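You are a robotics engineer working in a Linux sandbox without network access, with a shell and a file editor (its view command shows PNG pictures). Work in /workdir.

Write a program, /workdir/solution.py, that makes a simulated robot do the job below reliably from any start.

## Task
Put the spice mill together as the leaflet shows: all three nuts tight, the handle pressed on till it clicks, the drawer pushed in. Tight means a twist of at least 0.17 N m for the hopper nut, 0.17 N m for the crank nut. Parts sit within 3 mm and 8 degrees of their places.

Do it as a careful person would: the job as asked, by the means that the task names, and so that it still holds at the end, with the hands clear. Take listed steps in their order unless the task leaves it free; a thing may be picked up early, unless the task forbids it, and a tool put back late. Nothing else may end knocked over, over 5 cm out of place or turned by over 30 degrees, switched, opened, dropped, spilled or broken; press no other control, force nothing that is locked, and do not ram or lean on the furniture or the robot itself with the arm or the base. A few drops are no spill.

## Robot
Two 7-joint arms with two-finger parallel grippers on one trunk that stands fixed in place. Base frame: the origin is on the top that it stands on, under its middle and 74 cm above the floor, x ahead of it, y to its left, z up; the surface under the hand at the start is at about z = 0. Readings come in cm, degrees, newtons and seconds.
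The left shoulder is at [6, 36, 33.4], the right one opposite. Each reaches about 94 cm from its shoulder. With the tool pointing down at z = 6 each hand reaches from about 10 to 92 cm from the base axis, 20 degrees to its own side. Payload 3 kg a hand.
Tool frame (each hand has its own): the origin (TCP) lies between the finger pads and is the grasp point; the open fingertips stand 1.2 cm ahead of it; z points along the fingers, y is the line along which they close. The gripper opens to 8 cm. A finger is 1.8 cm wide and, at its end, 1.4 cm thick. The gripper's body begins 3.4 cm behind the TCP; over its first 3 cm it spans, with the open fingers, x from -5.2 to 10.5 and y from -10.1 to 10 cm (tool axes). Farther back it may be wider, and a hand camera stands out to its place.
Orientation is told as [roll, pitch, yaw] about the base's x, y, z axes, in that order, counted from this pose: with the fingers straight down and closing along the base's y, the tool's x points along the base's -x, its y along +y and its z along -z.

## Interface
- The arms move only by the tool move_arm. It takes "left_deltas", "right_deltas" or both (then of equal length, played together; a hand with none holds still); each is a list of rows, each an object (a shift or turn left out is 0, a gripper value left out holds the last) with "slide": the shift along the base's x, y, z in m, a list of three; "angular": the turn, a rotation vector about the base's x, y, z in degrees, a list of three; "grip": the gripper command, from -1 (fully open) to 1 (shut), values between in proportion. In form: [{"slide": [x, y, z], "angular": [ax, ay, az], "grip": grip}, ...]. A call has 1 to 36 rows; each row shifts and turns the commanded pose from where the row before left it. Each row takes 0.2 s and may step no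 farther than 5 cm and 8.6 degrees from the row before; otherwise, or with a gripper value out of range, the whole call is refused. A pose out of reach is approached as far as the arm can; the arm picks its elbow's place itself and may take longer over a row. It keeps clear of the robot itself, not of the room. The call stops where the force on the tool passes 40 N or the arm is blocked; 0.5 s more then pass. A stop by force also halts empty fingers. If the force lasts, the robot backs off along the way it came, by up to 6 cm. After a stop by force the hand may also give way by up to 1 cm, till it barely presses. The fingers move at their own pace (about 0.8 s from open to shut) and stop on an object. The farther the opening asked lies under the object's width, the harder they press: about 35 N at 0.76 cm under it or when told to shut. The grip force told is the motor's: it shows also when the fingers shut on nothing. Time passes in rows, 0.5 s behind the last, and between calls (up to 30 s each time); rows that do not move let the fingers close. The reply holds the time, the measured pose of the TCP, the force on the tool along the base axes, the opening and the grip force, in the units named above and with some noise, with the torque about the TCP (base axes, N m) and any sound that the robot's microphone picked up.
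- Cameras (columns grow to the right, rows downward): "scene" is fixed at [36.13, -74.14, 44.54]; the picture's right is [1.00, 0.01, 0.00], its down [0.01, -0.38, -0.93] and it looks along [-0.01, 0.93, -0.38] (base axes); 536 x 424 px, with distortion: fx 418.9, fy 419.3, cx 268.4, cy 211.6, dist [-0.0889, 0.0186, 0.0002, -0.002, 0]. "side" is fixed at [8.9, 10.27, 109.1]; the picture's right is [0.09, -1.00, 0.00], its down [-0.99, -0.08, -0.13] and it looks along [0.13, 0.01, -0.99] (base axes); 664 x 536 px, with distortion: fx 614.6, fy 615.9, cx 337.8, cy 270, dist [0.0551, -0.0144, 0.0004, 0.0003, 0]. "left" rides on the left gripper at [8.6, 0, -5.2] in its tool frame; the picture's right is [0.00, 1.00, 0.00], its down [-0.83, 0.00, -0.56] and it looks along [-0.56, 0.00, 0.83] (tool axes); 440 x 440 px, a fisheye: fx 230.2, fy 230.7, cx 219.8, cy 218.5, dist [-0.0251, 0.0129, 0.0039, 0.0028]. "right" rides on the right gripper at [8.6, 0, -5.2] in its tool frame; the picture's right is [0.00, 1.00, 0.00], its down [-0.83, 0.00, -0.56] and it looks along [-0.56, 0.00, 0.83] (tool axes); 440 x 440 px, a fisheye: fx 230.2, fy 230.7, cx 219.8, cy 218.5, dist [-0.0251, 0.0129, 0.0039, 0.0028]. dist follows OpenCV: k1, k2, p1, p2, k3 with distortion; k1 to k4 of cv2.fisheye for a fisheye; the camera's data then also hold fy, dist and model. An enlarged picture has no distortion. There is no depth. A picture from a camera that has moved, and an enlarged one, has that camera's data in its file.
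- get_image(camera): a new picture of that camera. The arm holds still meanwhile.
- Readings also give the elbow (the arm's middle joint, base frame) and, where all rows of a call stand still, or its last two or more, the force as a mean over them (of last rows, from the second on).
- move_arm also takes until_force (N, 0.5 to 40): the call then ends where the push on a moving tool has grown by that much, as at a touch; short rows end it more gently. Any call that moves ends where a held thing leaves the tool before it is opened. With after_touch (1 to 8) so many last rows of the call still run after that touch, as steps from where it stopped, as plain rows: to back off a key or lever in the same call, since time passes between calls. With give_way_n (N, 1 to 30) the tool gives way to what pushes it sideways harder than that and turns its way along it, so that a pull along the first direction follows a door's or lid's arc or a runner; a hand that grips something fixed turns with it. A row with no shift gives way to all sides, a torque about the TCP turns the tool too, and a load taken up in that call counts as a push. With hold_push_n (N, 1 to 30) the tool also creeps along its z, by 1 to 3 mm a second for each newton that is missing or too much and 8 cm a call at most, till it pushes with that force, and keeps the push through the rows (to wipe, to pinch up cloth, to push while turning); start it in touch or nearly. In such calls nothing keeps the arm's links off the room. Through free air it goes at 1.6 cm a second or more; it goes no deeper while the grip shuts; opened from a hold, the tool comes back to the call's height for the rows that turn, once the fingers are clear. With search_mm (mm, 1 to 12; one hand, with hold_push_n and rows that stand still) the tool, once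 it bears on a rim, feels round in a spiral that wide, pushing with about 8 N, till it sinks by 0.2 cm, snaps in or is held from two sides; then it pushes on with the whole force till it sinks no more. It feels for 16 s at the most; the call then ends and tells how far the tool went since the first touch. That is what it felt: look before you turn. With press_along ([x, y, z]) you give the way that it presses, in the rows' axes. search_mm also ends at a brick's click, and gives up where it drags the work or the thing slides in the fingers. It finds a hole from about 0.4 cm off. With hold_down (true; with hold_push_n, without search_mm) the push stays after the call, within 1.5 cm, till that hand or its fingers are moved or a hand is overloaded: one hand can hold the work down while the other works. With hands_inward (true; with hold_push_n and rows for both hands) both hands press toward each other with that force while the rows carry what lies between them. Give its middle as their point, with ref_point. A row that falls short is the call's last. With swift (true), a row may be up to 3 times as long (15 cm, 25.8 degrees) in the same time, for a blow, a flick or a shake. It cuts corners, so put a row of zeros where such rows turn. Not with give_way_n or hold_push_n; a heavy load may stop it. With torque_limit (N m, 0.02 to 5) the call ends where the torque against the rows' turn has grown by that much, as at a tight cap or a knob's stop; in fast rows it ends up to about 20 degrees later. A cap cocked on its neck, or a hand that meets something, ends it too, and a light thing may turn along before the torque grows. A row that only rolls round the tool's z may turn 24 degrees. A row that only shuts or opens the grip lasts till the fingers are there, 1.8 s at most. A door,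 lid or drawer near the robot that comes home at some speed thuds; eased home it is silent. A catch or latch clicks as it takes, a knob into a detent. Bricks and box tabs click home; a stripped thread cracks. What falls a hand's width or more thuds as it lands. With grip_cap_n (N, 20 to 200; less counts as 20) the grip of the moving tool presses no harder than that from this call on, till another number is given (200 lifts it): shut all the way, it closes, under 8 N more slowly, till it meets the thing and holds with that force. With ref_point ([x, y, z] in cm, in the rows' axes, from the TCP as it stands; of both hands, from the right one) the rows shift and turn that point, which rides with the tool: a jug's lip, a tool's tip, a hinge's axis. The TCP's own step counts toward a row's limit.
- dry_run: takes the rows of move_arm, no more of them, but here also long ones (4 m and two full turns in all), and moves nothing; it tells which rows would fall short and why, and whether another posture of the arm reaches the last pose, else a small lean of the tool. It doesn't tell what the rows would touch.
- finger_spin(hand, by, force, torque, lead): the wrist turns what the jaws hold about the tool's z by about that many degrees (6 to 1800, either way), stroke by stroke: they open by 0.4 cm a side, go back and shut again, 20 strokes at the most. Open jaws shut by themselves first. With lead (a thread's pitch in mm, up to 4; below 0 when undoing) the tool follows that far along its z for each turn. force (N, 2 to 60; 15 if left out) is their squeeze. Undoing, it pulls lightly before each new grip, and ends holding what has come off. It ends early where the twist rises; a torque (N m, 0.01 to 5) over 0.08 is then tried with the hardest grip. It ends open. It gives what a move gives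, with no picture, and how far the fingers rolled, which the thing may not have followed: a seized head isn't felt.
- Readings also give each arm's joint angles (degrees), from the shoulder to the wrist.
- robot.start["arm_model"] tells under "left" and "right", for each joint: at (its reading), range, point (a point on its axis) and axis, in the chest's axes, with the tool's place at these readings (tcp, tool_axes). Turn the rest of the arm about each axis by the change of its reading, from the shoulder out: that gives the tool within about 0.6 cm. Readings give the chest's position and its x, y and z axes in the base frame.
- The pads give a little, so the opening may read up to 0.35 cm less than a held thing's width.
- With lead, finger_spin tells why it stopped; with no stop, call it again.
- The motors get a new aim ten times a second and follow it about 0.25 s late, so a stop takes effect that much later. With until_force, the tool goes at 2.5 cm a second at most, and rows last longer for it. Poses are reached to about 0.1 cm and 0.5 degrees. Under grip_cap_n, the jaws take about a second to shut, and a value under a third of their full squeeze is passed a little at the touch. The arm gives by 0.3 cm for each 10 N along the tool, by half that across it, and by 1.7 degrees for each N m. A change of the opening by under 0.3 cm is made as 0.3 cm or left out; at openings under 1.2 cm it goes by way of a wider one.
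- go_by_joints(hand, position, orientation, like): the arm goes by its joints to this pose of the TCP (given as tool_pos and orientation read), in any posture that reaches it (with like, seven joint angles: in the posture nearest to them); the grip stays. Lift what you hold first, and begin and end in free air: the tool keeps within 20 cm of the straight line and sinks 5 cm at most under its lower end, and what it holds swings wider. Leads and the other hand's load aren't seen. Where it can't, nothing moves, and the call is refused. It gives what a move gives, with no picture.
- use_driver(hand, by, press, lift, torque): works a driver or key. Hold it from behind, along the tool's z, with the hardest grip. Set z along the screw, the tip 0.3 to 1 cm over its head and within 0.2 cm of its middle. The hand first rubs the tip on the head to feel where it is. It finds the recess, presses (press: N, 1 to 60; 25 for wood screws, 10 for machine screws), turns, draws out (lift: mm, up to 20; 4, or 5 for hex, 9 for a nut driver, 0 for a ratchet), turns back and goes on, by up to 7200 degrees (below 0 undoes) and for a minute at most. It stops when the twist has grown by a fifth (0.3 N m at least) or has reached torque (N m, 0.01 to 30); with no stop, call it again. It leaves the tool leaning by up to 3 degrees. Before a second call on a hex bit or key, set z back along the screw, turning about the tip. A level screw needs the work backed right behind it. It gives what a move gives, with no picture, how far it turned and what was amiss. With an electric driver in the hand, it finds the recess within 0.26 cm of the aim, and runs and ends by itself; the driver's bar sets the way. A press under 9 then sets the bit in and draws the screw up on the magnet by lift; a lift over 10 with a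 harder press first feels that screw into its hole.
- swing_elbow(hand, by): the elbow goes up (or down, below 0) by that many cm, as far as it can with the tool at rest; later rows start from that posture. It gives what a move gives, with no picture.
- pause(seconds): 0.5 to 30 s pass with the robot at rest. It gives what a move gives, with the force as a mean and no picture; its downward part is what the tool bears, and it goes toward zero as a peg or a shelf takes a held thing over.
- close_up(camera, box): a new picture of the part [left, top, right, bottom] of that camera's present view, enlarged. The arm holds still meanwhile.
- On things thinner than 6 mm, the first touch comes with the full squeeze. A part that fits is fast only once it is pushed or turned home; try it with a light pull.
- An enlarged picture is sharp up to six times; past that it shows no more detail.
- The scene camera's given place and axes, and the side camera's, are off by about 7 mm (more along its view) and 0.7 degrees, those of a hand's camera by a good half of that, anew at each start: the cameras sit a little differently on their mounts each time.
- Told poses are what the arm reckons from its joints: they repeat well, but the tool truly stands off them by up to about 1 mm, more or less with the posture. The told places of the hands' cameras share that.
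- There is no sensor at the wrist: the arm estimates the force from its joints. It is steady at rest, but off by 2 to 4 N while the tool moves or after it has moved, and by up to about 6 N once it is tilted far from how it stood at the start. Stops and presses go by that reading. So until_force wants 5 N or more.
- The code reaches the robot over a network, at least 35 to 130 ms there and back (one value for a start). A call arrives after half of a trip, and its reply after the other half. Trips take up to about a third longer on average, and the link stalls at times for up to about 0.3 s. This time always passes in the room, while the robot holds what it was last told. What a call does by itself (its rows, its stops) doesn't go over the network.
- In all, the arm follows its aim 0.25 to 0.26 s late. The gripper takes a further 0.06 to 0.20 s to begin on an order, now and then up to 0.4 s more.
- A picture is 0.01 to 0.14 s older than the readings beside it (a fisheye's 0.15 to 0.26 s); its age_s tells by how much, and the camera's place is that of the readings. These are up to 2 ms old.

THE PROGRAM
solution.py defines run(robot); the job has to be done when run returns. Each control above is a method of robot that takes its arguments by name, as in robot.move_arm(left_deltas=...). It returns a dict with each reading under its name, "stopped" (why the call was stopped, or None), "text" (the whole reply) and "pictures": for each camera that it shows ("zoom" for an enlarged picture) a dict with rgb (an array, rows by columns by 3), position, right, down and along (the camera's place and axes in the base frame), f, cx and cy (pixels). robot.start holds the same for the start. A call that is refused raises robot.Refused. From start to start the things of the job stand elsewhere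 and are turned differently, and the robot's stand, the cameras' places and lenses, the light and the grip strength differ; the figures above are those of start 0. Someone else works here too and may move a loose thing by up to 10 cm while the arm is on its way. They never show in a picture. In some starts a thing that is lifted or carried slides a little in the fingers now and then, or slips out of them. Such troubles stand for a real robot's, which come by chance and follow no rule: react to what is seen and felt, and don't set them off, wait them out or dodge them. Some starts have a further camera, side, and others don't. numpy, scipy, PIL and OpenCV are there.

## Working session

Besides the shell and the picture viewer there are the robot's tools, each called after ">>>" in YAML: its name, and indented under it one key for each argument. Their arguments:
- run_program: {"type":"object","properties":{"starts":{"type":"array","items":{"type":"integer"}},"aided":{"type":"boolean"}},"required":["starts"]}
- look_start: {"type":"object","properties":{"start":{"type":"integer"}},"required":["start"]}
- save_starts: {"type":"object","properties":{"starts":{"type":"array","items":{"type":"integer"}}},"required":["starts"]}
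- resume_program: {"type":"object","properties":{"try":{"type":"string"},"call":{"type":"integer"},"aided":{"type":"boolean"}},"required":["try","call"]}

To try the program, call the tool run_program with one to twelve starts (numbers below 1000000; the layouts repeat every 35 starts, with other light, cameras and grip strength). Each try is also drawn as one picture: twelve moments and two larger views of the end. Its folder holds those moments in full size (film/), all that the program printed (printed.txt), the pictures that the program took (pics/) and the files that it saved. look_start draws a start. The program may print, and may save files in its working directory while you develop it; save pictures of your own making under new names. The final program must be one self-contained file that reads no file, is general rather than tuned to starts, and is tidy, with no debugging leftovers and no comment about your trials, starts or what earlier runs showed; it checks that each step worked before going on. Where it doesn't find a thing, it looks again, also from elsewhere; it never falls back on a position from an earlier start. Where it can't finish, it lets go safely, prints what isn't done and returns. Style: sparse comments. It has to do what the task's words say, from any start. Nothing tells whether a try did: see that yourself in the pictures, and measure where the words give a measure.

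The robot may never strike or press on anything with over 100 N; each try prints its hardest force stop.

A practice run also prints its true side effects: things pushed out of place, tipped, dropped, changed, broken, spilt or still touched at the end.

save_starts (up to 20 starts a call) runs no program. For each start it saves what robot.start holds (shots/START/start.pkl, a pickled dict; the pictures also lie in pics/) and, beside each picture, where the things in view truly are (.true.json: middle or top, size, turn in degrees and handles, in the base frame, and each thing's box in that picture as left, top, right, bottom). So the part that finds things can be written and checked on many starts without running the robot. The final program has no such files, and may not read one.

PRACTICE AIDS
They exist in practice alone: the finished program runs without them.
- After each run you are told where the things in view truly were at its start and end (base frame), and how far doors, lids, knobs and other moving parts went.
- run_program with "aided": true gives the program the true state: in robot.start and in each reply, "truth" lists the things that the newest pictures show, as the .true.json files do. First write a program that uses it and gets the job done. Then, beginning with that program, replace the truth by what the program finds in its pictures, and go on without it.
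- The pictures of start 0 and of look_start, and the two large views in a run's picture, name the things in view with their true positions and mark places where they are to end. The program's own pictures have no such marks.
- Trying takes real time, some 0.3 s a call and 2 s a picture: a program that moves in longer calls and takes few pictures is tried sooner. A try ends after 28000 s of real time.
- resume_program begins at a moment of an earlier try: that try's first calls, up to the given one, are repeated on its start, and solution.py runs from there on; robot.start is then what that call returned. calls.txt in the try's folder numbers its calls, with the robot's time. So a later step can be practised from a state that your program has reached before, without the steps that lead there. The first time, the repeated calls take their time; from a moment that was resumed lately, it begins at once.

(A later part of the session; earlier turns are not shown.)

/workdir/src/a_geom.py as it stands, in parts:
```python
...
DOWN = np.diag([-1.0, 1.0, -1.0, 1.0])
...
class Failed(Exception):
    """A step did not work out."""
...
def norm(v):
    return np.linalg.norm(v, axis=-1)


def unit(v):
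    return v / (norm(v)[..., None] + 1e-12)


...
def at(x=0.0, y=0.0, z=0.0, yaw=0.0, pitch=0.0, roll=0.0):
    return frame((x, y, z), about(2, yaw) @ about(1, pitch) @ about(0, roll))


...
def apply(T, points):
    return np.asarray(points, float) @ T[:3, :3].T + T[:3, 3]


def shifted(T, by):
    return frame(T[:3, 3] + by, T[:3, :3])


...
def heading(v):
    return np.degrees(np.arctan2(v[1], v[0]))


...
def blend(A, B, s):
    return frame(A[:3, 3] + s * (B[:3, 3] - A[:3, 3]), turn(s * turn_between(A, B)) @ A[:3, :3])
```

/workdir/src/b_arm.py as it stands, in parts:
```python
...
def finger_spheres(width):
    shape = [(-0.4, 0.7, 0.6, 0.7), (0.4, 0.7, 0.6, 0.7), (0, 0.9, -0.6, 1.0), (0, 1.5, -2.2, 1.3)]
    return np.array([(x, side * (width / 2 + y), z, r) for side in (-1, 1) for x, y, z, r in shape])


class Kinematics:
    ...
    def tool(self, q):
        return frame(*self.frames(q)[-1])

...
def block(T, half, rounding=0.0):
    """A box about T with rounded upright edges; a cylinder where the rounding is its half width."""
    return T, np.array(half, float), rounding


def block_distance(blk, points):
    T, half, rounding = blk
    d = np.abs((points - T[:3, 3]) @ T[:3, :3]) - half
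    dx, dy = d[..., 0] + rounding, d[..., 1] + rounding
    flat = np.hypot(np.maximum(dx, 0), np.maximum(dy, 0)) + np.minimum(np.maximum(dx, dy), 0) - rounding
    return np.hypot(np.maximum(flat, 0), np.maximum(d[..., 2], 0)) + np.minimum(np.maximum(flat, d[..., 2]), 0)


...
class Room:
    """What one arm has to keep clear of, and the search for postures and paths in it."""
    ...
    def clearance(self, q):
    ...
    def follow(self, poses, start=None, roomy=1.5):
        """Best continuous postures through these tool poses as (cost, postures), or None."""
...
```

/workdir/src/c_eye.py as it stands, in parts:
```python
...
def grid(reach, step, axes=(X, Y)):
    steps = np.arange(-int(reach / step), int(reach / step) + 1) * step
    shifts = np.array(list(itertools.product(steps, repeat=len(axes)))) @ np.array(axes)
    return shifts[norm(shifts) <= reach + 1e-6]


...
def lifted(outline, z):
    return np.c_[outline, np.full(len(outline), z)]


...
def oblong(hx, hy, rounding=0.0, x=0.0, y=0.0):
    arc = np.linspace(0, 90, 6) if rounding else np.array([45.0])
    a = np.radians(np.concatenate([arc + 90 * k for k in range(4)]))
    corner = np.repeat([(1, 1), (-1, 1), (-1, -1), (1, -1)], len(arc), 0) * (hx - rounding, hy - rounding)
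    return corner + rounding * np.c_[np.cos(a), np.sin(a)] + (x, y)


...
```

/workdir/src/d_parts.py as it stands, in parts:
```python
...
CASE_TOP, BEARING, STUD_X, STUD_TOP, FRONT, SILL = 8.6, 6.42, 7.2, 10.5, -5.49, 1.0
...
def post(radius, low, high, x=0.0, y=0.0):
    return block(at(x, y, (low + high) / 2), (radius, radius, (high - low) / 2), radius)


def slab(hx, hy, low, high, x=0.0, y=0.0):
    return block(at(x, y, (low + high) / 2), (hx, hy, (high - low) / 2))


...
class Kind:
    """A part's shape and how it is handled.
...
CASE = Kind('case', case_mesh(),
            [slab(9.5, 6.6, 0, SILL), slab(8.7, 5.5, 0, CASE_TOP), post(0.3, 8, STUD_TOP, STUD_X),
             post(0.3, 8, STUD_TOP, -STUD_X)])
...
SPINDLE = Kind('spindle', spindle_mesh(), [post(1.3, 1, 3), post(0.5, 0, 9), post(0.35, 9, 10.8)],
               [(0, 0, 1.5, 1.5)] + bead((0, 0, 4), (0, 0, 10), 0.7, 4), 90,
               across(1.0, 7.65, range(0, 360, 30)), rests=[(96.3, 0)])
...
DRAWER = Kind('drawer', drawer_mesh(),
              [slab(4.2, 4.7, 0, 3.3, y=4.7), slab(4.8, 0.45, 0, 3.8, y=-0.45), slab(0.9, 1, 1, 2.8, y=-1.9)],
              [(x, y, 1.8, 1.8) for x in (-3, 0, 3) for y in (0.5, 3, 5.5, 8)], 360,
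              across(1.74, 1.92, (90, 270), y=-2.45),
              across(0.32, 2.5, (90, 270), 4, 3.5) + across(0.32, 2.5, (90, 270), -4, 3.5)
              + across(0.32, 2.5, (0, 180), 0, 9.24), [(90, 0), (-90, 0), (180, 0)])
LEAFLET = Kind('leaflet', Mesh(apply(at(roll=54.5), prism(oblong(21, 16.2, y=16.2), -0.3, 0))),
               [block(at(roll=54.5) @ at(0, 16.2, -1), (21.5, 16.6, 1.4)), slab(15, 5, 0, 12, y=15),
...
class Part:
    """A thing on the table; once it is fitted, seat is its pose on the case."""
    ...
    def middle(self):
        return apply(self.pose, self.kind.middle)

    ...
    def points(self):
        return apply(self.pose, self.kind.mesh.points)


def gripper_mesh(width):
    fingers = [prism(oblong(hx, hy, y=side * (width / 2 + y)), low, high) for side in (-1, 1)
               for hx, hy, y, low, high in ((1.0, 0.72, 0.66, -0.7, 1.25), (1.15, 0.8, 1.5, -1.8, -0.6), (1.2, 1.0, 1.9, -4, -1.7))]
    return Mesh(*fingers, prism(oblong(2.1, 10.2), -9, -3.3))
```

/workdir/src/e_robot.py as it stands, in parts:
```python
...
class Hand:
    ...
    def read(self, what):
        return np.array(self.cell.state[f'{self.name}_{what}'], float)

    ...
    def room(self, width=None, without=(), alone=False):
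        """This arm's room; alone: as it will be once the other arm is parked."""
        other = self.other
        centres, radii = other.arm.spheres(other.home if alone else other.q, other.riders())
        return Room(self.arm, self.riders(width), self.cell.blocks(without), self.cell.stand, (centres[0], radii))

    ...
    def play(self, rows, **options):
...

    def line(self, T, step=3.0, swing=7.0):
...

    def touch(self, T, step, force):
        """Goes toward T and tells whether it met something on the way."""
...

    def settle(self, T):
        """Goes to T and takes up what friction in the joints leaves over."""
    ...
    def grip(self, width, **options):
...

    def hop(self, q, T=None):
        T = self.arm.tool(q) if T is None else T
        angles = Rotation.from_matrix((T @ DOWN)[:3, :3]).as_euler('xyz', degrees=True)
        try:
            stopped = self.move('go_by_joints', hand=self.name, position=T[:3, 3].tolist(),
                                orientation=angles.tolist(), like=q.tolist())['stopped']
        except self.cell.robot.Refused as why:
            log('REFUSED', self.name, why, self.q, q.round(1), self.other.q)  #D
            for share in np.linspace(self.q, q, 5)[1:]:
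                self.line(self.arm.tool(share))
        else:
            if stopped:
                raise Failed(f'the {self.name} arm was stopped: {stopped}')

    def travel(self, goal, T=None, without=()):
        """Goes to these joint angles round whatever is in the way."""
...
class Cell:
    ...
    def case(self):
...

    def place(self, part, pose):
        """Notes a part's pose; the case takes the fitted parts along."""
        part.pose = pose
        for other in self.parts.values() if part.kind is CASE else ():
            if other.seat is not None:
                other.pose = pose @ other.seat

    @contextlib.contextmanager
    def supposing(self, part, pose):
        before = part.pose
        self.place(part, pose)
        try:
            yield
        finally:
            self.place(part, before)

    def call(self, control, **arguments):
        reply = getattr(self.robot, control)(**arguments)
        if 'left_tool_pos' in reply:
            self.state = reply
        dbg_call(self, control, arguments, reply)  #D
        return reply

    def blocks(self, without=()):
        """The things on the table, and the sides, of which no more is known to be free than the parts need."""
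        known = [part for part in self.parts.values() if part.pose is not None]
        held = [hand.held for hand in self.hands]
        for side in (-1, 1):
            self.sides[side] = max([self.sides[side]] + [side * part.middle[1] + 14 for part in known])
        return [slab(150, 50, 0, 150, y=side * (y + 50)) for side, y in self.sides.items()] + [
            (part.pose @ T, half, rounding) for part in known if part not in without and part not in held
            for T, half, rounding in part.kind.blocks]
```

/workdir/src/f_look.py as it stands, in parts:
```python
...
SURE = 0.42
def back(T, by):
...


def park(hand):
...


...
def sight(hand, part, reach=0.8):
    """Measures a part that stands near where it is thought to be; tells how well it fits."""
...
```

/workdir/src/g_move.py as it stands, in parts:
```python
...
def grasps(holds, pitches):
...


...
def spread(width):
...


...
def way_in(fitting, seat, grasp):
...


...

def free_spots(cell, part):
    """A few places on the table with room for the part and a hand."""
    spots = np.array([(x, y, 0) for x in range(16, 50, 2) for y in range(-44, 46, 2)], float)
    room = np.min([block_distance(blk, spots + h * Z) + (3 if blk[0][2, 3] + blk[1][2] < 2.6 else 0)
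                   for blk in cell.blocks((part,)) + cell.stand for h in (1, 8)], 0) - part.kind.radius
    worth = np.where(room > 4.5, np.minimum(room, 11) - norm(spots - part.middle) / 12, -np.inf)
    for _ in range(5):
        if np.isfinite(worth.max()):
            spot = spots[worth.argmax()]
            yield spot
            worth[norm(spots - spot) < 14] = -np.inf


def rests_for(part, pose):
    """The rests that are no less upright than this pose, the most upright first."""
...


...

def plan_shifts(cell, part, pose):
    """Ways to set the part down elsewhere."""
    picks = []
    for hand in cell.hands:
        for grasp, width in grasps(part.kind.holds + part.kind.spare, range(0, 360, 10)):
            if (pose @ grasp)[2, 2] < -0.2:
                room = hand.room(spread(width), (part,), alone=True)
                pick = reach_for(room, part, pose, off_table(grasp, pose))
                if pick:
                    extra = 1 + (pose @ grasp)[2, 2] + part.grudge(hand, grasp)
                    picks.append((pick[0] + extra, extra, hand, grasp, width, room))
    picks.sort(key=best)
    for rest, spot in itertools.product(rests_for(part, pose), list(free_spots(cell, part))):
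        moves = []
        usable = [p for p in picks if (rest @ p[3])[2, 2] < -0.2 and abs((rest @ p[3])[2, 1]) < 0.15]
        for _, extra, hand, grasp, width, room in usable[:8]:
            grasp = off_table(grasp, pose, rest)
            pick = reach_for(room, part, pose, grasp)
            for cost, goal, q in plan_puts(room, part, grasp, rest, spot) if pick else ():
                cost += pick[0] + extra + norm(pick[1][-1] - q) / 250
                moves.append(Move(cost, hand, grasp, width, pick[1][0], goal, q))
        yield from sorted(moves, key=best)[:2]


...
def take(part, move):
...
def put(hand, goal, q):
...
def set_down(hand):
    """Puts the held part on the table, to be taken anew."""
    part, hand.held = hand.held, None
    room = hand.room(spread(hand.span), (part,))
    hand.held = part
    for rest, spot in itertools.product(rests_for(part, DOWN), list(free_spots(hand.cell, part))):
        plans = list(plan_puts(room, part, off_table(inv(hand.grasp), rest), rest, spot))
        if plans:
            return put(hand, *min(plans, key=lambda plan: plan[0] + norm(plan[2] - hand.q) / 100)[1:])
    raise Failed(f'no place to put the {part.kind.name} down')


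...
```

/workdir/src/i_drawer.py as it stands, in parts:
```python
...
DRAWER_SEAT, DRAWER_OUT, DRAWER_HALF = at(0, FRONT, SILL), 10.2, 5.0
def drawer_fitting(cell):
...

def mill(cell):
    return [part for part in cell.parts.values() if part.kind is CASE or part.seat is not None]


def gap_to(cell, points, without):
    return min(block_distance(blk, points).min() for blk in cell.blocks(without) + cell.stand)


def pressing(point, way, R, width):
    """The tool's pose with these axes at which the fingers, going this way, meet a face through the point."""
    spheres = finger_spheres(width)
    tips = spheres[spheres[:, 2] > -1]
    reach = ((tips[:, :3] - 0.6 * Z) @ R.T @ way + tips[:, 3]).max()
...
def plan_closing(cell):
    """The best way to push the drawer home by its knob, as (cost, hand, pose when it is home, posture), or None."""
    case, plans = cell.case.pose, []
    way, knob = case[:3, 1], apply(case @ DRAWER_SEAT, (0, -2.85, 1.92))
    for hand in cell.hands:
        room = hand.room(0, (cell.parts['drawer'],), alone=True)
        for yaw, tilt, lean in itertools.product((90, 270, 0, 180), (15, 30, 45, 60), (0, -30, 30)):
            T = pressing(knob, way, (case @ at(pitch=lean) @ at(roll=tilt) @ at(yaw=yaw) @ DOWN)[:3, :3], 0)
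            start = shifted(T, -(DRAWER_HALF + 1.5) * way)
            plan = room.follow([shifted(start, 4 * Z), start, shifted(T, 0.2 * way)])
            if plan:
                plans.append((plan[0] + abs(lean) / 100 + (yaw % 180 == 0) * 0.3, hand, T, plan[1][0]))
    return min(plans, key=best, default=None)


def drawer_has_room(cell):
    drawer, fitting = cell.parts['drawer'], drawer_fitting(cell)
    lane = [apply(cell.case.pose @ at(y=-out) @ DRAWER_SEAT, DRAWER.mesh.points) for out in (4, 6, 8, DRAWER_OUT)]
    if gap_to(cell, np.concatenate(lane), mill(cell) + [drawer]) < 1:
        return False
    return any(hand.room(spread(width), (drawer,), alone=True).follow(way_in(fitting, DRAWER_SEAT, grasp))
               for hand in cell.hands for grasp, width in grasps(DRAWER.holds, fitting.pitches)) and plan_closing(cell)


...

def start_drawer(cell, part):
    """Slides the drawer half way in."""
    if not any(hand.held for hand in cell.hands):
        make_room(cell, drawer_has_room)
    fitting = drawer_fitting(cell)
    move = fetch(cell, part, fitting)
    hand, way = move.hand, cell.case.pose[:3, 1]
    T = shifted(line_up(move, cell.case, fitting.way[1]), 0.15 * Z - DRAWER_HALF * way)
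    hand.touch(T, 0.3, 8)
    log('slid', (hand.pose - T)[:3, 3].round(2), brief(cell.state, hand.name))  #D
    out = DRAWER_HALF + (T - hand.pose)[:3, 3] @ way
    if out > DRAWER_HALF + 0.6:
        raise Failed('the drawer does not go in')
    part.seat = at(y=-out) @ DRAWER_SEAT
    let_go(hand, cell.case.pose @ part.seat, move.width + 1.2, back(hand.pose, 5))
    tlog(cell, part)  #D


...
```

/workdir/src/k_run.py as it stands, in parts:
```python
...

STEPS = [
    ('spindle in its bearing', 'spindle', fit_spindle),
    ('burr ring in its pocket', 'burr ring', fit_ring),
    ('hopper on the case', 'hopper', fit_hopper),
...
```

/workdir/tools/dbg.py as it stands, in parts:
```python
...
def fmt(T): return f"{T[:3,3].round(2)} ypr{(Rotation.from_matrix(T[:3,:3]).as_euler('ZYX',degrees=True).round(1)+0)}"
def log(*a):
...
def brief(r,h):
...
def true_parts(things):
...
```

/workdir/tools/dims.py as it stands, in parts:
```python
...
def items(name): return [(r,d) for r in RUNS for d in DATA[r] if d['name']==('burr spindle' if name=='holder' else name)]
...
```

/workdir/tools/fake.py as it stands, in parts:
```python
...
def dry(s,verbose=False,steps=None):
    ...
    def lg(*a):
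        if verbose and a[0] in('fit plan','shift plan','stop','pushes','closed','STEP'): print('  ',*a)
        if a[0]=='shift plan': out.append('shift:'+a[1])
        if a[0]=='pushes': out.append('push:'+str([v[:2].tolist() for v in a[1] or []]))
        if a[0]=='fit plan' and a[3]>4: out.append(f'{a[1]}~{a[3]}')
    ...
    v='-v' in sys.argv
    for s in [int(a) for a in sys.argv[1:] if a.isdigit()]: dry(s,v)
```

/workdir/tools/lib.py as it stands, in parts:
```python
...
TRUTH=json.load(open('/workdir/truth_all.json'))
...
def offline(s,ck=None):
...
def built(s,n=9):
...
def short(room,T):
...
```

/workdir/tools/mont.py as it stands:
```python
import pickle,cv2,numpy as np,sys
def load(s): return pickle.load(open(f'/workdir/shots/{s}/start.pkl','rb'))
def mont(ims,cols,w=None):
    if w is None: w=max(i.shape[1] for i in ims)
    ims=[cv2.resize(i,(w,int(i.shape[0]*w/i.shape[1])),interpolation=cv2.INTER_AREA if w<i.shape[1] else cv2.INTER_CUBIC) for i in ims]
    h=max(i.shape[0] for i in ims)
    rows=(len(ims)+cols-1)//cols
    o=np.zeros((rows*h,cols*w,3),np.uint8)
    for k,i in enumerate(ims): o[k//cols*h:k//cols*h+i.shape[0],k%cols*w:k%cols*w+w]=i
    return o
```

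```bash
cd /workdir && cut -c1-200 runs/030*/log.txt | sed 's/thought.*//; s/ypr\[[^]]*\]//; s/ o\[[^]]*\]//'
```

```text
[25s #15] sight case 0.82 0.69 [38.91 -9.44  0.01]  moved [ 0.02 -0.06  0.01] ypr[-0.1  0.   0. ]
[30s #19] grip pos[38.92, -9.47, 8.45] F[0.7, 0.4, 1.7] M[-0.02, 0.09, 0.06] w0.0 g30.1
[30s #20] gripped TRUE [38.9, -9.4, 5.3] -143.0 0 [0.0, 10.5] 
[33s #21] moved pos[36.4, -11.44, 8.83] F[16.6, 13.0, 12.1] M[-0.05, -0.08, 0.21] w0.0 g30.2
[33s #22] goal [ 35.71 -11.84   0.01]  TRUE [37.0, -11.1, 5.3] -145.0 0 [0.0, 10.5] 
[35s #23] moved pos[33.68, -9.11, 8.82] F[10.2, -11.6, 5.7] M[0.09, 0.21, -0.02] w0.0 g30.5
[35s #24] goal [33.31 -8.63  0.01]  TRUE [34.2, -9.4, 5.3] -152.0 0 [0.0, 10.5] 
[38s #25] move_arm says ['stopped in row 10 (left hand): the force on the tool passed its limit at 40 N (the readings are from after the stop); the commanded pose is now the measured one']
[38s #25] moved pos[35.6, -9.16, 8.67] F[-1.7, 1.6, 4.7] M[0.09, 0.09, 0.03] w0.0 g0.0
[38s #26] goal [38.91 -9.44  0.01]  TRUE [34.8, -9.4, 5.3] -153.0 0 [0.0, 10.5] 
[43s #27] moved pos[30.72, -2.42, 8.83] F[9.4, -11.4, 2.3] M[0.07, -0.08, 0.06] w0.0 g0.0
[43s #28] goal [33.52 -2.23  0.01]  TRUE [31.2, -3.1, 5.3] -142.0 0 [0.0, 10.5] 
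[48s #29] moved pos[35.3, -8.91, 8.47] F[-8.6, 10.1, 3.6] M[-0.14, 0.08, -0.03] w0.0 g0.0
[48s #30] goal [38.91 -9.44  0.01]  TRUE [34.5, -8.4, 5.3] -135.0 0 [0.0, 10.5] 
[52s #31] moved pos[36.08, -4.22, 8.9] F[-5.4, -15.9, 4.3] M[0.19, 0.21, 0.04] w0.0 g0.1
[52s #32] goal [39.72 -3.84  0.01]  TRUE [35.9, -5.0, 5.3] -137.0 0 [0.0, 10.5] 
[56s #33] moved pos[31.32, -7.46, 8.82] F[13.7, 7.0, 2.9] M[0.04, 0.0, 0.17] w0.0 g0.0
[56s #34] goal [34.11 -8.03  0.01]  TRUE [32.0, -7.4, 5.3] -136.0 0 [0.0, 10.5] 
[59s #35] moved pos[35.07, -9.24, 8.61] F[-15.7, 3.5, 6.9] M[0.07, -0.06, -0.13] w0.0 g0.1
[59s #36] goal [38.91 -9.44  0.01]  TRUE [34.2, -8.8, 5.3] -134.0 0 [0.0, 10.5] 
[62s #39] released TRUE [34.5, -8.9, 5.3] -134.0 0 [0.0, 10.5] 
[62s #40] sight case 0.8 0.75 [34.48 -8.85  0.01]  moved [ 0.23 -0.55  0.01] ypr[9.8 0.  0. ]
[62s #41] sighted TRUE [34.5, -8.9, 5.3] -134.0 0 [0.0, 10.5] 
[65s #44] sight case 0.76 0.7 [34.51 -8.86  0.03]  moved [-0.02  0.03  0.02] ypr[0.1 0.  0. ]
[70s #49] grip pos[34.52, -8.85, 8.52] F[2.2, 0.7, 0.3] M[-0.04, 0.26, 0.17] w1.29 g0.1
[70s #50] gripped TRUE [34.5, -8.9, 5.3] -134.0 0 [0.0, 10.5] 
[73s #51] moved pos[32.23, -11.38, 8.62] F[9.2, 10.2, 3.3] M[0.11, 0.12, 0.16] w1.13 g0.0
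[73s #52] goal [ 31.73 -11.74   0.03]  TRUE [32.2, -11.2, 5.3] -134.0 0 [0.0, 10.5] 
[76s #53] moved pos[29.36, -9.31, 8.94] F[9.8, -10.5, 10.0] M[0.31, -0.31, -0.14] w1.21 g0.0
[76s #54] goal [28.86 -8.96  0.03]  TRUE [29.6, -9.6, 5.3] -136.0 0 [0.0, 10.5] 
[79s #55] move_arm says ['stopped in row 13 (left hand): the force on the tool passed its limit at 40 N (the readings are from after the stop); the commanded pose is now the measured one']
[79s #55] moved pos[32.46, -8.98, 8.56] F[-1.9, -0.6, -0.2] M[0.02, -0.02, -0.09] w1.29 g0.1
[79s #56] goal [34.51 -8.86  0.03]  TRUE [32.1, -8.8, 5.3] -135.0 0 [0.0, 10.5] 
[84s #57] moved pos[26.43, -3.18, 9.0] F[12.7, -11.6, 5.9] M[0.14, 0.24, -0.03] w1.25 g0.1
[84s #58] goal [28.04 -2.61  0.03]  TRUE [26.7, -3.5, 5.3] -133.0 0 [0.0, 10.5] 
[86s #59] move_arm says ['stopped in row 7 (left hand): the force on the tool passed its limit at 40 N (the readings are from after the stop); the commanded pose is now the measured one']
[86s #59] moved pos[27.14, -3.88, 8.54] F[-0.6, 1.5, 0.2] M[-0.08, 0.06, 0.0] w1.29 g0.1
[86s #60] goal [34.51 -8.86  0.03]  TRUE [26.8, -3.6, 5.3] -134.0 0 [0.0, 10.5] 
[90s #61] moved pos[27.05, 1.39, 8.77] F[-3.9, -11.4, 5.0] M[0.05, 0.01, 0.16] w1.13 g0.0
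[90s #62] goal [34.41 -3.21  0.03]  TRUE [27.3, 1.0, 5.3] -132.0 0 [0.0, 10.5] 
[94s #63] moved pos[22.59, -2.88, 8.67] F[11.1, 14.3, 7.2] M[-0.26, 0.18, 0.12] w1.09 g0.0
[94s #64] goal [29.55 -8.24  0.03]  TRUE [22.8, -2.9, 5.3] -134.0 0 [0.0, 10.5] 
[96s #65] move_arm says ['stopped in row 8 (left hand): the force on the tool passed its limit at 40 N (the readings are from after the stop); the commanded pose is now the measured one']
[96s #65] moved pos[24.0, -3.41, 8.58] F[-0.8, -0.5, -0.8] M[0.12, 0.06, -0.03] w1.21 g0.1
[96s #66] goal [34.51 -8.86  0.03]  TRUE [23.6, -3.1, 5.3] -136.0 0 [0.0, 10.5] 
[99s #69] released TRUE [23.6, -3.1, 5.3] -136.0 0 [0.0, 10.5] 
[99s #70] sight case 0.61 0.73 [23.65 -3.11  0.03]  moved [ 0.01 -0.41  0.03] ypr[-1.5  0.   0. ]
[99s #71] sighted TRUE [23.6, -3.1, 5.3] -136.0 0 [0.0, 10.5] 
```

```bash
cd /workdir
python3 - <<'E'
f='/workdir/src/i_drawer.py'
s=open(f).read()
a=s.index("def drawer_has_room"); b=s.index("def start_drawer")
s=s[:a]+s[b:]
s=s.replace('''def mill(cell):
    return [part for part in cell.parts.values() if part.kind is CASE or part.seat is not None]


def gap_to(cell, points, without):
    return min(block_distance(blk, points).min() for blk in cell.blocks(without) + cell.stand)


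def pressing(point, way, R, width):
    """The tool's pose with these axes at which the fingers, going this way, meet a face through the point."""
    spheres = finger_spheres(width)
''','''def pressing(point, way, R):
    """The tool's pose with these axes at which the shut fingers, going this way, meet a face at this point."""
    spheres = finger_spheres(0)
''').replace("@ DOWN)[:3, :3], 0)","@ DOWN)[:3, :3])").replace('''    if not any(hand.held for hand in cell.hands):
        make_room(cell, drawer_has_room)
''','')
s+='''

# ---------------------------------------------------------------- making room round the case

def gap(blocks, points):
    return min(block_distance(blk, points).min() for blk in blocks)


def has_room(cell, pose):
    """Whether the mill can be built and its drawer put in with the case at this pose."""
    if not 25 < pose[0, 3] < 46 or min(norm((pose[:3, 3] - hand.arm.shoulder)[:2]) for hand in cell.hands) < 27:
        return False
    lane = np.concatenate([apply(pose @ at(y=-out) @ DRAWER_SEAT, DRAWER.mesh.points) for out in (3, 7, DRAWER_OUT)])
    if gap(cell.stand + cell.parts['holder'].blocks + cell.parts['leaflet'].blocks, lane) < 3:
        return False
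    parts = cell.parts
    cell.parts = {'case': Part(MILL, pose), 'drawer': Part(DRAWER), 'holder': parts['holder'], 'leaflet': parts['leaflet']}
    try:
        fitting = drawer_fitting(cell)
        plans = [hand.room(spread(width), alone=True).follow(way_in(fitting, DRAWER_SEAT, grasp))
                 for hand in cell.hands for grasp, width in grasps(DRAWER.holds, fitting.pitches)]
        return sum(plan[0] < 2.5 for plan in plans if plan) >= 2 and bool(plan_closing(cell))
    finally:
        cell.parts = parts


def swept(route):
    outline = np.concatenate([lifted(oblong(9.5, 6.6), 0.5), lifted(oblong(8.7, 5.5), CASE_TOP)])
    outline = np.linspace(outline, outline[[1, 2, 3, 0, 5, 6, 7, 4]], 12).reshape(-1, 3)
    return np.concatenate([apply(blend(A, B, s), outline) for A, B in zip(route, route[1:])
                           for s in np.linspace(0, 1, int(norm((A - B)[:3, 3]) / 1.5) + 2)])


def plan_room(cell):
    """The easiest route for the case to a place with room, and the loose parts that lie in its way."""
    start, plans = cell.case.pose, []
    loose = [part for part in cell.parts.values() if part.kind.holds and part.kind is not SPINDLE]
    fixed = [cell.stand, cell.parts['holder'].blocks, cell.parts['leaflet'].blocks]
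    things = fixed + [part.blocks for part in loose]
    now = np.array([gap(blocks, swept([start, start])) for blocks in things])
    for shift in grid(26, 2):
        goal = shifted(start, shift)
        if 26 < goal[0, 3] < 45:
            crowded = [gap(blocks, swept([goal, goal])) for blocks in things] < np.minimum(now - 0.3, 4)
            for via in ([], [shifted(start, shift * X)], [shifted(start, shift * Y)]) if not crowded[:3].any() else ():
                route = [start, *via, goal]
                points = swept(route)
                hit = crowded | ([gap(blocks, points) for blocks in things] < np.minimum(now - 0.3, 1.8))
                if not hit[:3].any():
                    length = np.abs(shift).sum() + 1 if via else norm(shift)
                    plans.append((length + 10 * hit.sum(), route, list(itertools.compress(loose, hit[3:]))))
    suits = {}
    for _, route, in_way in sorted(plans, key=best):
        goal = route[-1]
        key = tuple(goal[:2, 3].round(1))
        if key not in suits:
            suits[key] = all(has_room(cell, shifted(goal, error)) for error in (0 * X, X, -X, Y, -Y))
        if suits[key] and plan_drag(cell, route):
            return route, in_way
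    raise Failed('there is no place with room for the mill')


def plan_drag(cell, route):
    """A hand, its pose on the case and its first posture for drawing the case along this route, or None."""
    plans = []
    for hand, yaw in itertools.product(cell.hands, range(30, 360, 60)):
        hook = at(z=CASE_TOP - 0.15, yaw=yaw) @ DOWN
        poses = [pose @ hook for pose in route]
        plan = hand.room(1.3, (cell.case,), alone=True).follow([back(poses[0], 6), *poses, back(poses[-1], 6)])
        if plan:
            plans.append((plan[0], hand, hook, plan[1][0]))
    return min(plans, key=best, default=None)


def drag_case(cell, route):
    """Draws the bare case along by two fingers in its pocket, lifting them where they begin to wedge it down."""
    _, hand, hook, q = plan_drag(cell, route)
    park(hand.other)
    hand.grip(0)
    hand.travel(q, back(cell.case.pose @ hook, 6))
    if sight(hand, cell.case) < SURE:
        raise Failed('the case is not where it was')
    T = cell.case.pose @ hook
    hand.line(back(T, 2.5))
    if hand.touch(T, 0.4, 10) and norm((hand.pose - T)[:3, 3]) > 0.5:
        raise Failed('the fingers do not go into the pocket')
    hand.settle(T)
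    hand.grip(1.3)
    hand.way_out = []
    for pose in route[1:]:
        for _ in range(int(norm((pose @ hook - hand.pose)[:2, 3]) * 2) + 4):
            left = (pose @ hook - hand.pose)[:3, 3] * (1, 1, 0)
            if norm(left) < 0.3:
                break
            rise = np.clip(0.025 * (hand.read('force')[2] + 3), -0.1, 0.4) - max(0, (hand.pose - T)[2, 3] - 0.5)
            hand.play([{'slide': list((unit(left) * min(norm(left), 1) + rise * Z) / 300)}] * 3)
            log('drag', brief(cell.state, hand.name))  #D
    cell.place(cell.case, shifted(cell.case.pose, (hand.pose - T)[:3, 3] * (1, 1, 0)))
    hand.grip(0)
    hand.play([{'slide': [0, 0, 0.01]}] * 6)
    if sight(hand, cell.case, 1.5) < SURE:
        raise Failed('the case is not seen where it was drawn')


def make_room(cell, case):
    for _ in range(10):
        if has_room(cell, case.pose):
            return
        route, in_way = plan_room(cell)
        log('room', [T[:2, 3].round().tolist() for T in route], [part.kind.name for part in in_way])  #D
        if not in_way:
            drag_case(cell, route)
            continue
        reserved = [block(blend(A, B, s) @ at(z=5), (9.5, 6.6, 5)) for A, B in zip(route, route[1:]) for s in (0.3, 0.6, 1)]
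        move = min(itertools.islice(plan_shifts(cell, in_way[0], in_way[0].pose, reserved), 6), key=best, default=None)
        if not move:
            raise Failed(f'the {in_way[0].kind.name} cannot be put aside')
        take(in_way[0], move)
        put(move.hand, move.goal, move.q_to)
    raise Failed('there is no room round the case')
'''
open(f,'w').write(s)
def sub(f,a,b,n=1):
    s=open(f).read(); assert s.count(a)==n,(f,a,s.count(a)); open(f,'w').write(s.replace(a,b))
f='/workdir/src/g_move.py'
sub(f,"def free_spots(cell, part):","def free_spots(cell, part, reserved=()):")
sub(f,"for blk in cell.blocks((part,)) + cell.stand for h","for blk in [*cell.blocks((part,)), *cell.stand, *reserved] for h")
sub(f,"def plan_shifts(cell, part, pose):","def plan_shifts(cell, part, pose, reserved=()):")
sub(f,"itertools.product(rests_for(part, pose), list(free_spots(cell, part))):","itertools.product(rests_for(part, pose), free_spots(cell, part, reserved)):")
sub(f,"list(free_spots(hand.cell, part))","free_spots(hand.cell, part)")
f='/workdir/src/d_parts.py'
sub(f,"""        return apply(self.pose, self.kind.mesh.points)
""","""        return apply(self.pose, self.kind.mesh.points)

    @property
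    def blocks(self):
        return [(self.pose @ T, half, rounding) for T, half, rounding in self.kind.blocks]
""")
sub(f,"LEAFLET = Kind(","""MILL = Kind('mill', CASE.mesh, CASE.blocks + [post(3.6, 8, 13.1), post(1.3, 8, 17.2), slab(8.5, 1.3, 8, 10.5),
                                              slab(4.2, 0.9, 14.3, 15.2, 4), post(1.35, 15, 18.6, STUD_X)])
LEAFLET = Kind(""")
sub('/workdir/src/e_robot.py',"""        return [slab(150, 50, 0, 150, y=side * (y + 50)) for side, y in self.sides.items()] + [
            (part.pose @ T, half, rounding) for part in known if part not in without and part not in held
            for T, half, rounding in part.kind.blocks]""","""        return [slab(150, 50, 0, 150, y=side * (y + 50)) for side, y in self.sides.items()] + [
            blk for part in known if part not in without and part not in held for blk in part.blocks]""")
s=open('/workdir/src/e_robot.py').read()
a=s.index("    @contextlib.contextmanager"); b=s.index("    def call(self, control")
open('/workdir/src/e_robot.py','w').write(s[:a]+s[b:])
sub('/workdir/src/k_run.py',"STEPS = [\n","STEPS = [\n    ('room round the case', 'case', make_room),\n")
sub('/workdir/tools/fake.py',"""        if a[0]=='pushes': out.append('push:'+str([v[:2].tolist() for v in a[1] or []]))""","""        if a[0]=='room': out.append(f'room{a[1:]}'.replace('.0','').replace(' ',''))""")
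sub('/workdir/tools/fake.py',"s in [int(a) for a in sys.argv[1:] if a.isdigit()]: dry(s,v)","s in [int(a) for a in sys.argv[1:] if a.isdigit()]: dry(s,v,1 if '-1' in sys.argv else None)")
E
cd tools; cat > all.sh <<'E'
#!/bin/bash
# usage: all.sh flags starts...
f=$1; shift; a=(); b=(); i=0; for s in "$@"; do if (( i++ % 2 )); then b+=($s); else a+=($s); fi; done
cd /workdir/tools; export OMP_NUM_THREADS=1
python3 fake.py $f "${a[@]}" > /tmp/f0.txt 2>&1 & python3 fake.py $f "${b[@]}" > /tmp/f1.txt 2>&1; wait; sort -n /tmp/f0.txt /tmp/f1.txt | tr -d "'" | cut -c1-330
E
chmod +x all.sh; ./all.sh -1 $(seq 0 34)
```

```text
0 ok []  0s 0deg
1 ok ["room([[23,8],[31,-0]],[drawer])", room([[23,8],[31,-0]],[])]  10s 265deg
2 ok ["room([[39,19],[27,19],[27,17]],[hoppernut])", room([[39,19],[27,19],[27,17]],[])]  18s 443deg
3 ok ["room([[19,3],[27,5]],[handle,hoppernut])", "room([[19,3],[27,5]],[hoppernut])", room([[19,3],[27,5]],[])]  19s 447deg
4 ok []  1s 0deg
5 ok []  1s 0deg
6 ok [room([[35,-3],[39,-3]],[])]  8s 109deg
7 ok []  0s 0deg
8 ok []  1s 0deg
9 ok []  1s 0deg
10 ok []  1s 0deg
11 ok ["room([[27,-1],[31,-7]],[drawer])", room([[27,-1],[31,-7]],[])]  13s 281deg
12 ok ["room([[40,-2],[32,-0]],[hoppernut])", room([[40,-2],[32,-0]],[])]  13s 297deg
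13 ok []  1s 0deg
14 ok ["room([[35,0],[35,-4]],[handle])", room([[35,0],[35,-4]],[])]  12s 335deg
15 ok ["room([[42,4],[30,4]],[crank])", room([[42,4],[30,4]],[])]  12s 386deg
16 ok ["room([[21,-10],[27,-18]],[hoppernut])", room([[21,-10],[27,-18]],[])]  11s 353deg
17 ok [room([[39,8],[33,6]],[])]  4s 162deg
18 ok []  0s 0deg
19 ok []  1s 0deg
20 ok []  1s 0deg
21 ok []  0s 0deg
22 ok ["room([[36,1],[40,1]],[hoppernut])", room([[36,1],[40,1]],[])]  13s 381deg
23 ok []  0s 0deg
24 ok ["room([[38,7],[28,7]],[burrring,drawer,hopper])", "room([[38,7],[28,7]],[drawer,hopper])", "room([[38,7],[28,7]],[hopper])", room([[38,7],[28,7]],[]), slow:case:30]  30s 714deg
25 ok ["room([[39,10],[27,8]],[cranknut,hoppernut])", "room([[39,10],[27,8]],[hoppernut])", room([[39,10],[27,8]],[])]  24s 467deg
26 ok []  0s 0deg
27 ok ["room([[35,-3],[35,-5]],[handle])", room([[35,-3],[35,-5]],[])]  10s 214deg
28 ok ["room([[38,-0],[36,-0]],[hoppernut])", room([[38,-0],[36,-0]],[])]  12s 347deg
29 ok ["room([[17,18],[33,4]],[hoppernut,drawer])", "room([[17,18],[33,4]],[drawer])", room([[17,18],[33,4]],[])]  20s 532deg
30 ok ["room([[19,15],[27,9]],[hoppernut,drawer])", "room([[19,15],[27,9]],[drawer])", room([[19,15],[27,9]],[])]  20s 426deg
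31 ok []  0s 0deg
32 ok []  0s 0deg
33 ok []  0s 0deg
34 ok ["room([[40,1],[38,-9]],[hoppernut])", room([[40,1],[38,-9]],[])]  21s 420deg
```

```bash
cd /workdir/tools; ./all.sh -x 1 2 3 6 9 11 12 14 15 16 17 24 25 29 30 31 32 34 | sed 's/"\?room([^)]*)"\?,\? \?//g'
```

```text
1 ok [shift:crank, shift:handle]  29s 3562deg
2 FAIL first hopper nut tight: the left hand did not get there: out of reach [shift:hopper, hopper nut~5.89] {noIK} 25s 1591deg
3 ok [shift:crank]  35s 3366deg
6 ok [shift:hopper nut, shift:hopper nut, crank~6.17]  29s 3508deg
9 FAIL handle pressed on: the left hand did not get there: out of reach [shift:hopper nut, shift:handle] {noIK} 18s 2592deg
11 FAIL drawer pushed in: no free path [shift:crank, shift:handle, drawer~4.69]  35s 3561deg
12 ok [shift:handle]  27s 3302deg
14 ok [shift:hopper nut, shift:crank]  33s 3592deg
15 ok []  23s 3154deg
16 FAIL crank nut tight: no way to bring the crank nut to its place [shift:hopper nut, shift:crank]  29s 1748deg
17 ok []  17s 2799deg
24 ok [slow:case:33, shift:handle]  51s 3375deg
25 ok [slow:case:26]  37s 3312deg
29 FAIL drawer pushed in: no free path [shift:crank nut]  41s 3607deg
30 ok [shift:crank]  41s 3748deg
31 FAIL drawer pushed in: no free path [shift:crank, shift:handle]  22s 3055deg
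32 FAIL handle pressed on: no way to bring the handle to its place []  14s 2369deg
34 ok [shift:crank nut, drawer~4.95]  43s 3361deg
```

```bash
cd /workdir/tools; cat > t_b.py <<'E'
from fake import *
import lib
def dia(s):
    c=dry(s)
    for h in c.hands:
        print('  ',h.name,h.q.round(),fmt(h.pose@DOWN),h.held and h.held.kind.name)
    return c
P0=Room.path
def path(self,a,b,margin=2.):
    try: return P0(self,a,b,margin)
    except Failed:
        print('   path',a.round(),b.round(),self.clearance(np.array([a,b])).round(2),fmt(self.arm.tool(a)@DOWN),fmt(self.arm.tool(b)@DOWN)); print('   ',short(self,self.arm.tool(a)),short(self,self.arm.tool(b))); raise
Room.path=path
for s in map(int,sys.argv[1:]):
    c=dia(s)
    if s==16: print(fmt(c.parts['crank nut'].pose),fmt(c.case.pose))
    if s==32: print(fmt(c.parts['handle'].pose),fmt(c.parts['drawer'].pose),fmt(c.case.pose))
E
export OMP_NUM_THREADS=1; (python3 t_b.py 2 9 31 32 > /tmp/f0.txt 2>&1 & python3 t_b.py 11 16 29 > /tmp/f1.txt 2>&1; wait); cat /tmp/f0.txt /tmp/f1.txt | sed 's/"\?room([^)]*)"\?,\? \?//g' | cut -c1-250
```

```text
2 FAIL first hopper nut tight: the left hand did not get there: out of reach ['', 'shift:hopper', 'hopper nut~5.89'] {'noIK'} 26s 1591deg
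   left [ -26.  -12.   53.  158. -161.  -31.  -73.] [24.03 23.52 15.7 ] ypr[97.  0.  0.] None
   right [-17. -44.  -4. 145.  -3.  79. -19.] [ 36. -48.  42.] ypr[0. 0. 0.] None
9 FAIL handle pressed on: the left hand did not get there: out of reach ['shift:hopper nut', 'shift:handle'] {'noIK'} 20s 2592deg
   left [ 57.  72.   6.  35. -28. 151. -22.] [40.35 -6.22 20.36] ypr[-71.  80.   0.] None
   right [-17. -44.  -4. 145.  -3.  79. -19.] [ 36. -48.  42.] ypr[0. 0. 0.] None
   path [ -1.  12. -11. 153.   8.  16.  98.] [ 33.  17.  43. 155. 138. -17. -64.] [7.4  0.39] [ 46.38 -46.07   7.27] ypr[-118.    0.    0.] [ 16.86 -13.4    6.27] ypr[0. 0. 0.]
    ok7.4 ok0.4
31 FAIL drawer pushed in: no free path ['shift:crank', 'shift:handle']  22s 3055deg
   left [-17. -44.  -4. 145.  -3.  79. -19.] [36. 48. 42.] ypr[0. 0. 0.] None
   right [ -1.  12. -11. 153.   8.  16.  98.] [ 46.38 -46.07   7.27] ypr[-118.    0.    0.] drawer
32 FAIL handle pressed on: no way to bring the handle to its place []  14s 2369deg
   left [ 29.   5.  22. 131.  -3.  45.  38.] [39.1  -4.8  21.85] ypr[-15.   0.   0.] None
   right [-17. -44.  -4. 145.  -3.  79. -19.] [ 36. -48.  42.] ypr[0. 0. 0.] None
[ 49.15 -24.48   1.4 ] ypr[  4.  86. 180.] [ 45.83 -30.46   0.  ] ypr[176.   0.   0.] [39.1 -4.8  0. ] ypr[15.  0.  0.]
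   path [ 46.  27. -46. 139.  43.  28. 113.] [ 45.  13.  35. 157. 147. -14. -94.] [9.   0.39] [ 52.96 -41.14   7.27] ypr[-150.    0.    0.] [ 14.14 -14.59   6.27] ypr[25.  0.  0.]
    ok9.0 ok0.4
11 FAIL drawer pushed in: no free path ['', 'shift:crank', 'shift:handle', 'drawer~4.69']  41s 3561deg
   left [-17. -44.  -4. 145.  -3.  79. -19.] [36. 48. 42.] ypr[0. 0. 0.] None
   right [ 46.  27. -46. 139.  43.  28. 113.] [ 52.96 -41.14   7.27] ypr[-150.    0.    0.] drawer
16 FAIL crank nut tight: no way to bring the crank nut to its place ['', 'shift:hopper nut', 'shift:crank']  32s 1748deg
   left [ 54.  17.  16. 116.  -6.  49. -16.] [ 27.33 -19.7   21.55] ypr[-89.   0.   0.] None
   right [-22. -44.   0. 145.   0.  79. -22.] [ 36. -48.  42.] ypr[0. 0. 0.] None
[ 16.8 -36.1   0. ] ypr[-15.   0.   0.] [ 27.3 -18.1   0. ] ypr[91.  0.  0.]
   path [ 78.  18.  -6. 138.   4.  24.  98.] [ 57.  35.  32. 118. -60.  75. -22.] [2.53 0.47] [21.9  10.64  8.42] ypr[-30.   0.   0.] [19.03 12.29  7.34] ypr[150.  45.   0.]
    ok2.5 ok0.5
29 FAIL drawer pushed in: no free path ['', 'shift:crank nut']  42s 3607deg
   left [-17. -44.  -4. 145.  -3.  79. -19.] [36. 48. 42.] ypr[0. 0. 0.] None
   right [ 78.  18.  -6. 138.   4.  24.  98.] [21.9  10.64  8.42] ypr[-30.   0.   0.] None
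```

```bash
cd /workdir/tools; cat > t_a.py <<'E'
from lib import *
rows=[]
for s in range(35):
    P=true_parts(TRUTH[str(s)])
    for n,p in P.items():
        if p.kind.holds:
            for y in (36,-36):
                v=p.middle[:2]-(6,y); d=norm(p.points[:,:2]-(6,y)).min()
                if d<13.5: rows.append((round(norm(v),1),round(d,1),s,n,round(heading(v)),y))
            v=p.middle[:2]; d=norm(p.points[:,:2]).min()
            if d<12: rows.append((round(norm(v),1),round(d,1),s,n,round(heading(v)),0))
for r in sorted(rows): print(*r)
c=offline(0); print(c.robot.start['arm_model']['left']['range'])
E
python3 t_a.py
```

```text
8.1 6.9 8 hopper nut -64 0
10.8 9.6 16 crank nut -1 -36
11.5 9.1 28 burr ring -16 0
12.0 10.8 23 crank nut 28 -36
12.1 10.9 34 crank nut 8 0
12.5 10.6 22 handle -67 0
12.7 8.0 3 crank -65 0
13.0 11.8 10 crank nut 31 0
13.0 11.8 13 hopper nut 32 0
13.4 12.2 18 crank nut -27 -36
13.5 11.2 19 burr ring 25 0
14.1 10.5 23 hopper 9 0
14.6 10.9 8 hopper 20 0
14.7 13.5 6 hopper nut 2 94 -36
14.8 11.7 27 crank 57 -36
14.8 13.5 19 handle 71 -36
15.2 8.7 2 hopper 36 36
15.3 10.0 24 drawer -12 0
15.4 10.8 20 crank 2 -36
15.8 9.8 4 drawer -3 0
15.9 11.3 21 crank -21 -36
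16.3 8.8 22 hopper 34 0
16.3 9.4 26 hopper 13 36
16.7 13.5 12 crank 3 -36
17.7 12.4 0 hopper 20 36
18.0 10.6 25 hopper -30 36
19.1 10.6 1 hopper -21 36
19.3 11.3 21 hopper -35 36
19.5 10.8 32 hopper -42 36
19.7 11.0 17 hopper 44 0
[[-164.0, 164.0], [-99.0, 99.0], [-164.0, 164.0], [6.0, 174.0], [-164.0, 164.0], [-33.0, 179.0], [-209.0, 119.0]]
```

```bash
cd /workdir/tools; cat > t_a.py <<'E'
from lib import *
c=built(16,7); p=c.parts['crank nut']
for tilt in (30,45,60,70,78):
  for az in (-60,-30,0,30,60):
    o=[]
    for h in c.hands:
      for flip in (0,180):
        T=at(*p.pose[:2,3],1.3,az)@at(pitch=tilt)@at(yaw=flip)@DOWN
        w=short(h.room(4,(p,),alone=True),T); o.append(w.replace('stand[13.5 10.   7.5]','base')[-22:])
    print(tilt,az,o)
E
python3 t_a.py; cd ..; ls runs/021*/ | head
```

```text
30 -60 ['noIK', 'noIK', 'base:link6:-4.4', 'base:link6:-4.4']
30 -30 ['noIK', 'noIK', 'base:link6:-5.3', 'base:link7:-1.9']
30 0 ['base:link6:-6.0', 'base:link6:-1.2', 'base:link6:-6.0', 'base:link6:-1.2']
30 30 ['base:link6:-5.3', 'base:link7:-1.9', 'base:link6:-5.3', 'base:link7:-1.9']
30 60 ['base:link6:-4.6', 'base:link6:-4.6', 'base:link6:-4.6', 'base:link6:-4.6']
45 -60 ['noIK', 'noIK', 'base:link6:-3.3', 'noIK']
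45 -30 ['noIK', 'noIK', 'base:link6:-3.3', 'base:link7:-1.9']
45 0 ['base:link6:-3.6', 'base:link7:-0.6', 'base:link6:-3.6', '50.  75.]:link3#6:-1.7']
45 30 ['base:link6:-3.3', 'base:link7:-2.0', 'base:link6:-3.3', 'base:link7:-2.0']
45 60 ['base:link6:-3.5', 'base:link6:-3.5', 'base:link6:-3.5', 'base:link6:-3.5']
60 -60 ['noIK', 'noIK', 'base:link7:-2.5', '50.  75.]:link3#9:-4.1']
60 -30 ['noIK', 'noIK', 'base:link7:-2.0', 'base:link7:-2.0']
60 0 ['noIK', 'noIK', 'base:link6:-0.8', '50.  75.]:link3#6:-0.8']
60 30 ['5.5 4.3]:link4#16:-2.9', '5.5 4.3]:link4#16:-3.9', 'base:link7:-2.0', 'base:link7:-2.0']
60 60 ['base:link6:-2.7', '0.4 0.9]:link4#12:-5.0', 'base:link6:-2.7', 'base:link6:-2.7']
70 -60 ['noIK', 'noIK', 'base:link7:-2.5', '50.  75.]:link3#9:-3.7']
70 -30 ['noIK', 'noIK', 'base:link7:-1.9', '50.  75.]:link3#6:-2.7']
70 0 ['noIK', 'noIK', 'base:link7:-0.6', 'base:link7:-0.6']
70 30 ['5.5 4.3]:link4#15:-4.8', '5.5 4.3]:link4#16:-5.6', 'base:link7:-2.0', 'base:link7:-2.0']
70 60 ['5.5 4.3]:link6#18:-3.3', '5.5 4.3]:link6#18:-3.3', '5.5 4.3]:link6#18:-3.3', '5.5 4.3]:link6#18:-3.3']
78 -60 ['noIK', 'noIK', 'base:link7:-2.6', '50.  75.]:link3#9:-5.7']
78 -30 ['noIK', 'noIK', '0.4 1.9]:link6#17:-2.0', '0.4 1.9]:link6#17:-2.0']
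78 0 ['noIK', 'noIK', '4.7 1.6]:link6#18:-3.0', '50.  75.]:link3#6:-4.9']
78 30 ['5.5 4.3]:link4#16:-4.6', '5.5 4.3]:link4#16:-5.0', 'base:link7:-1.9', '50.  75.]:link3#6:-3.0']
78 60 ['1.2 0.6]:link4#16:-4.4', '5.5 4.3]:link4#16:-7.8', '5.5 4.3]:link6#18:-3.9', '5.5 4.3]:link6#18:-3.9']
calls.txt
film
film.png
pics
printed.txt
solution.py
```

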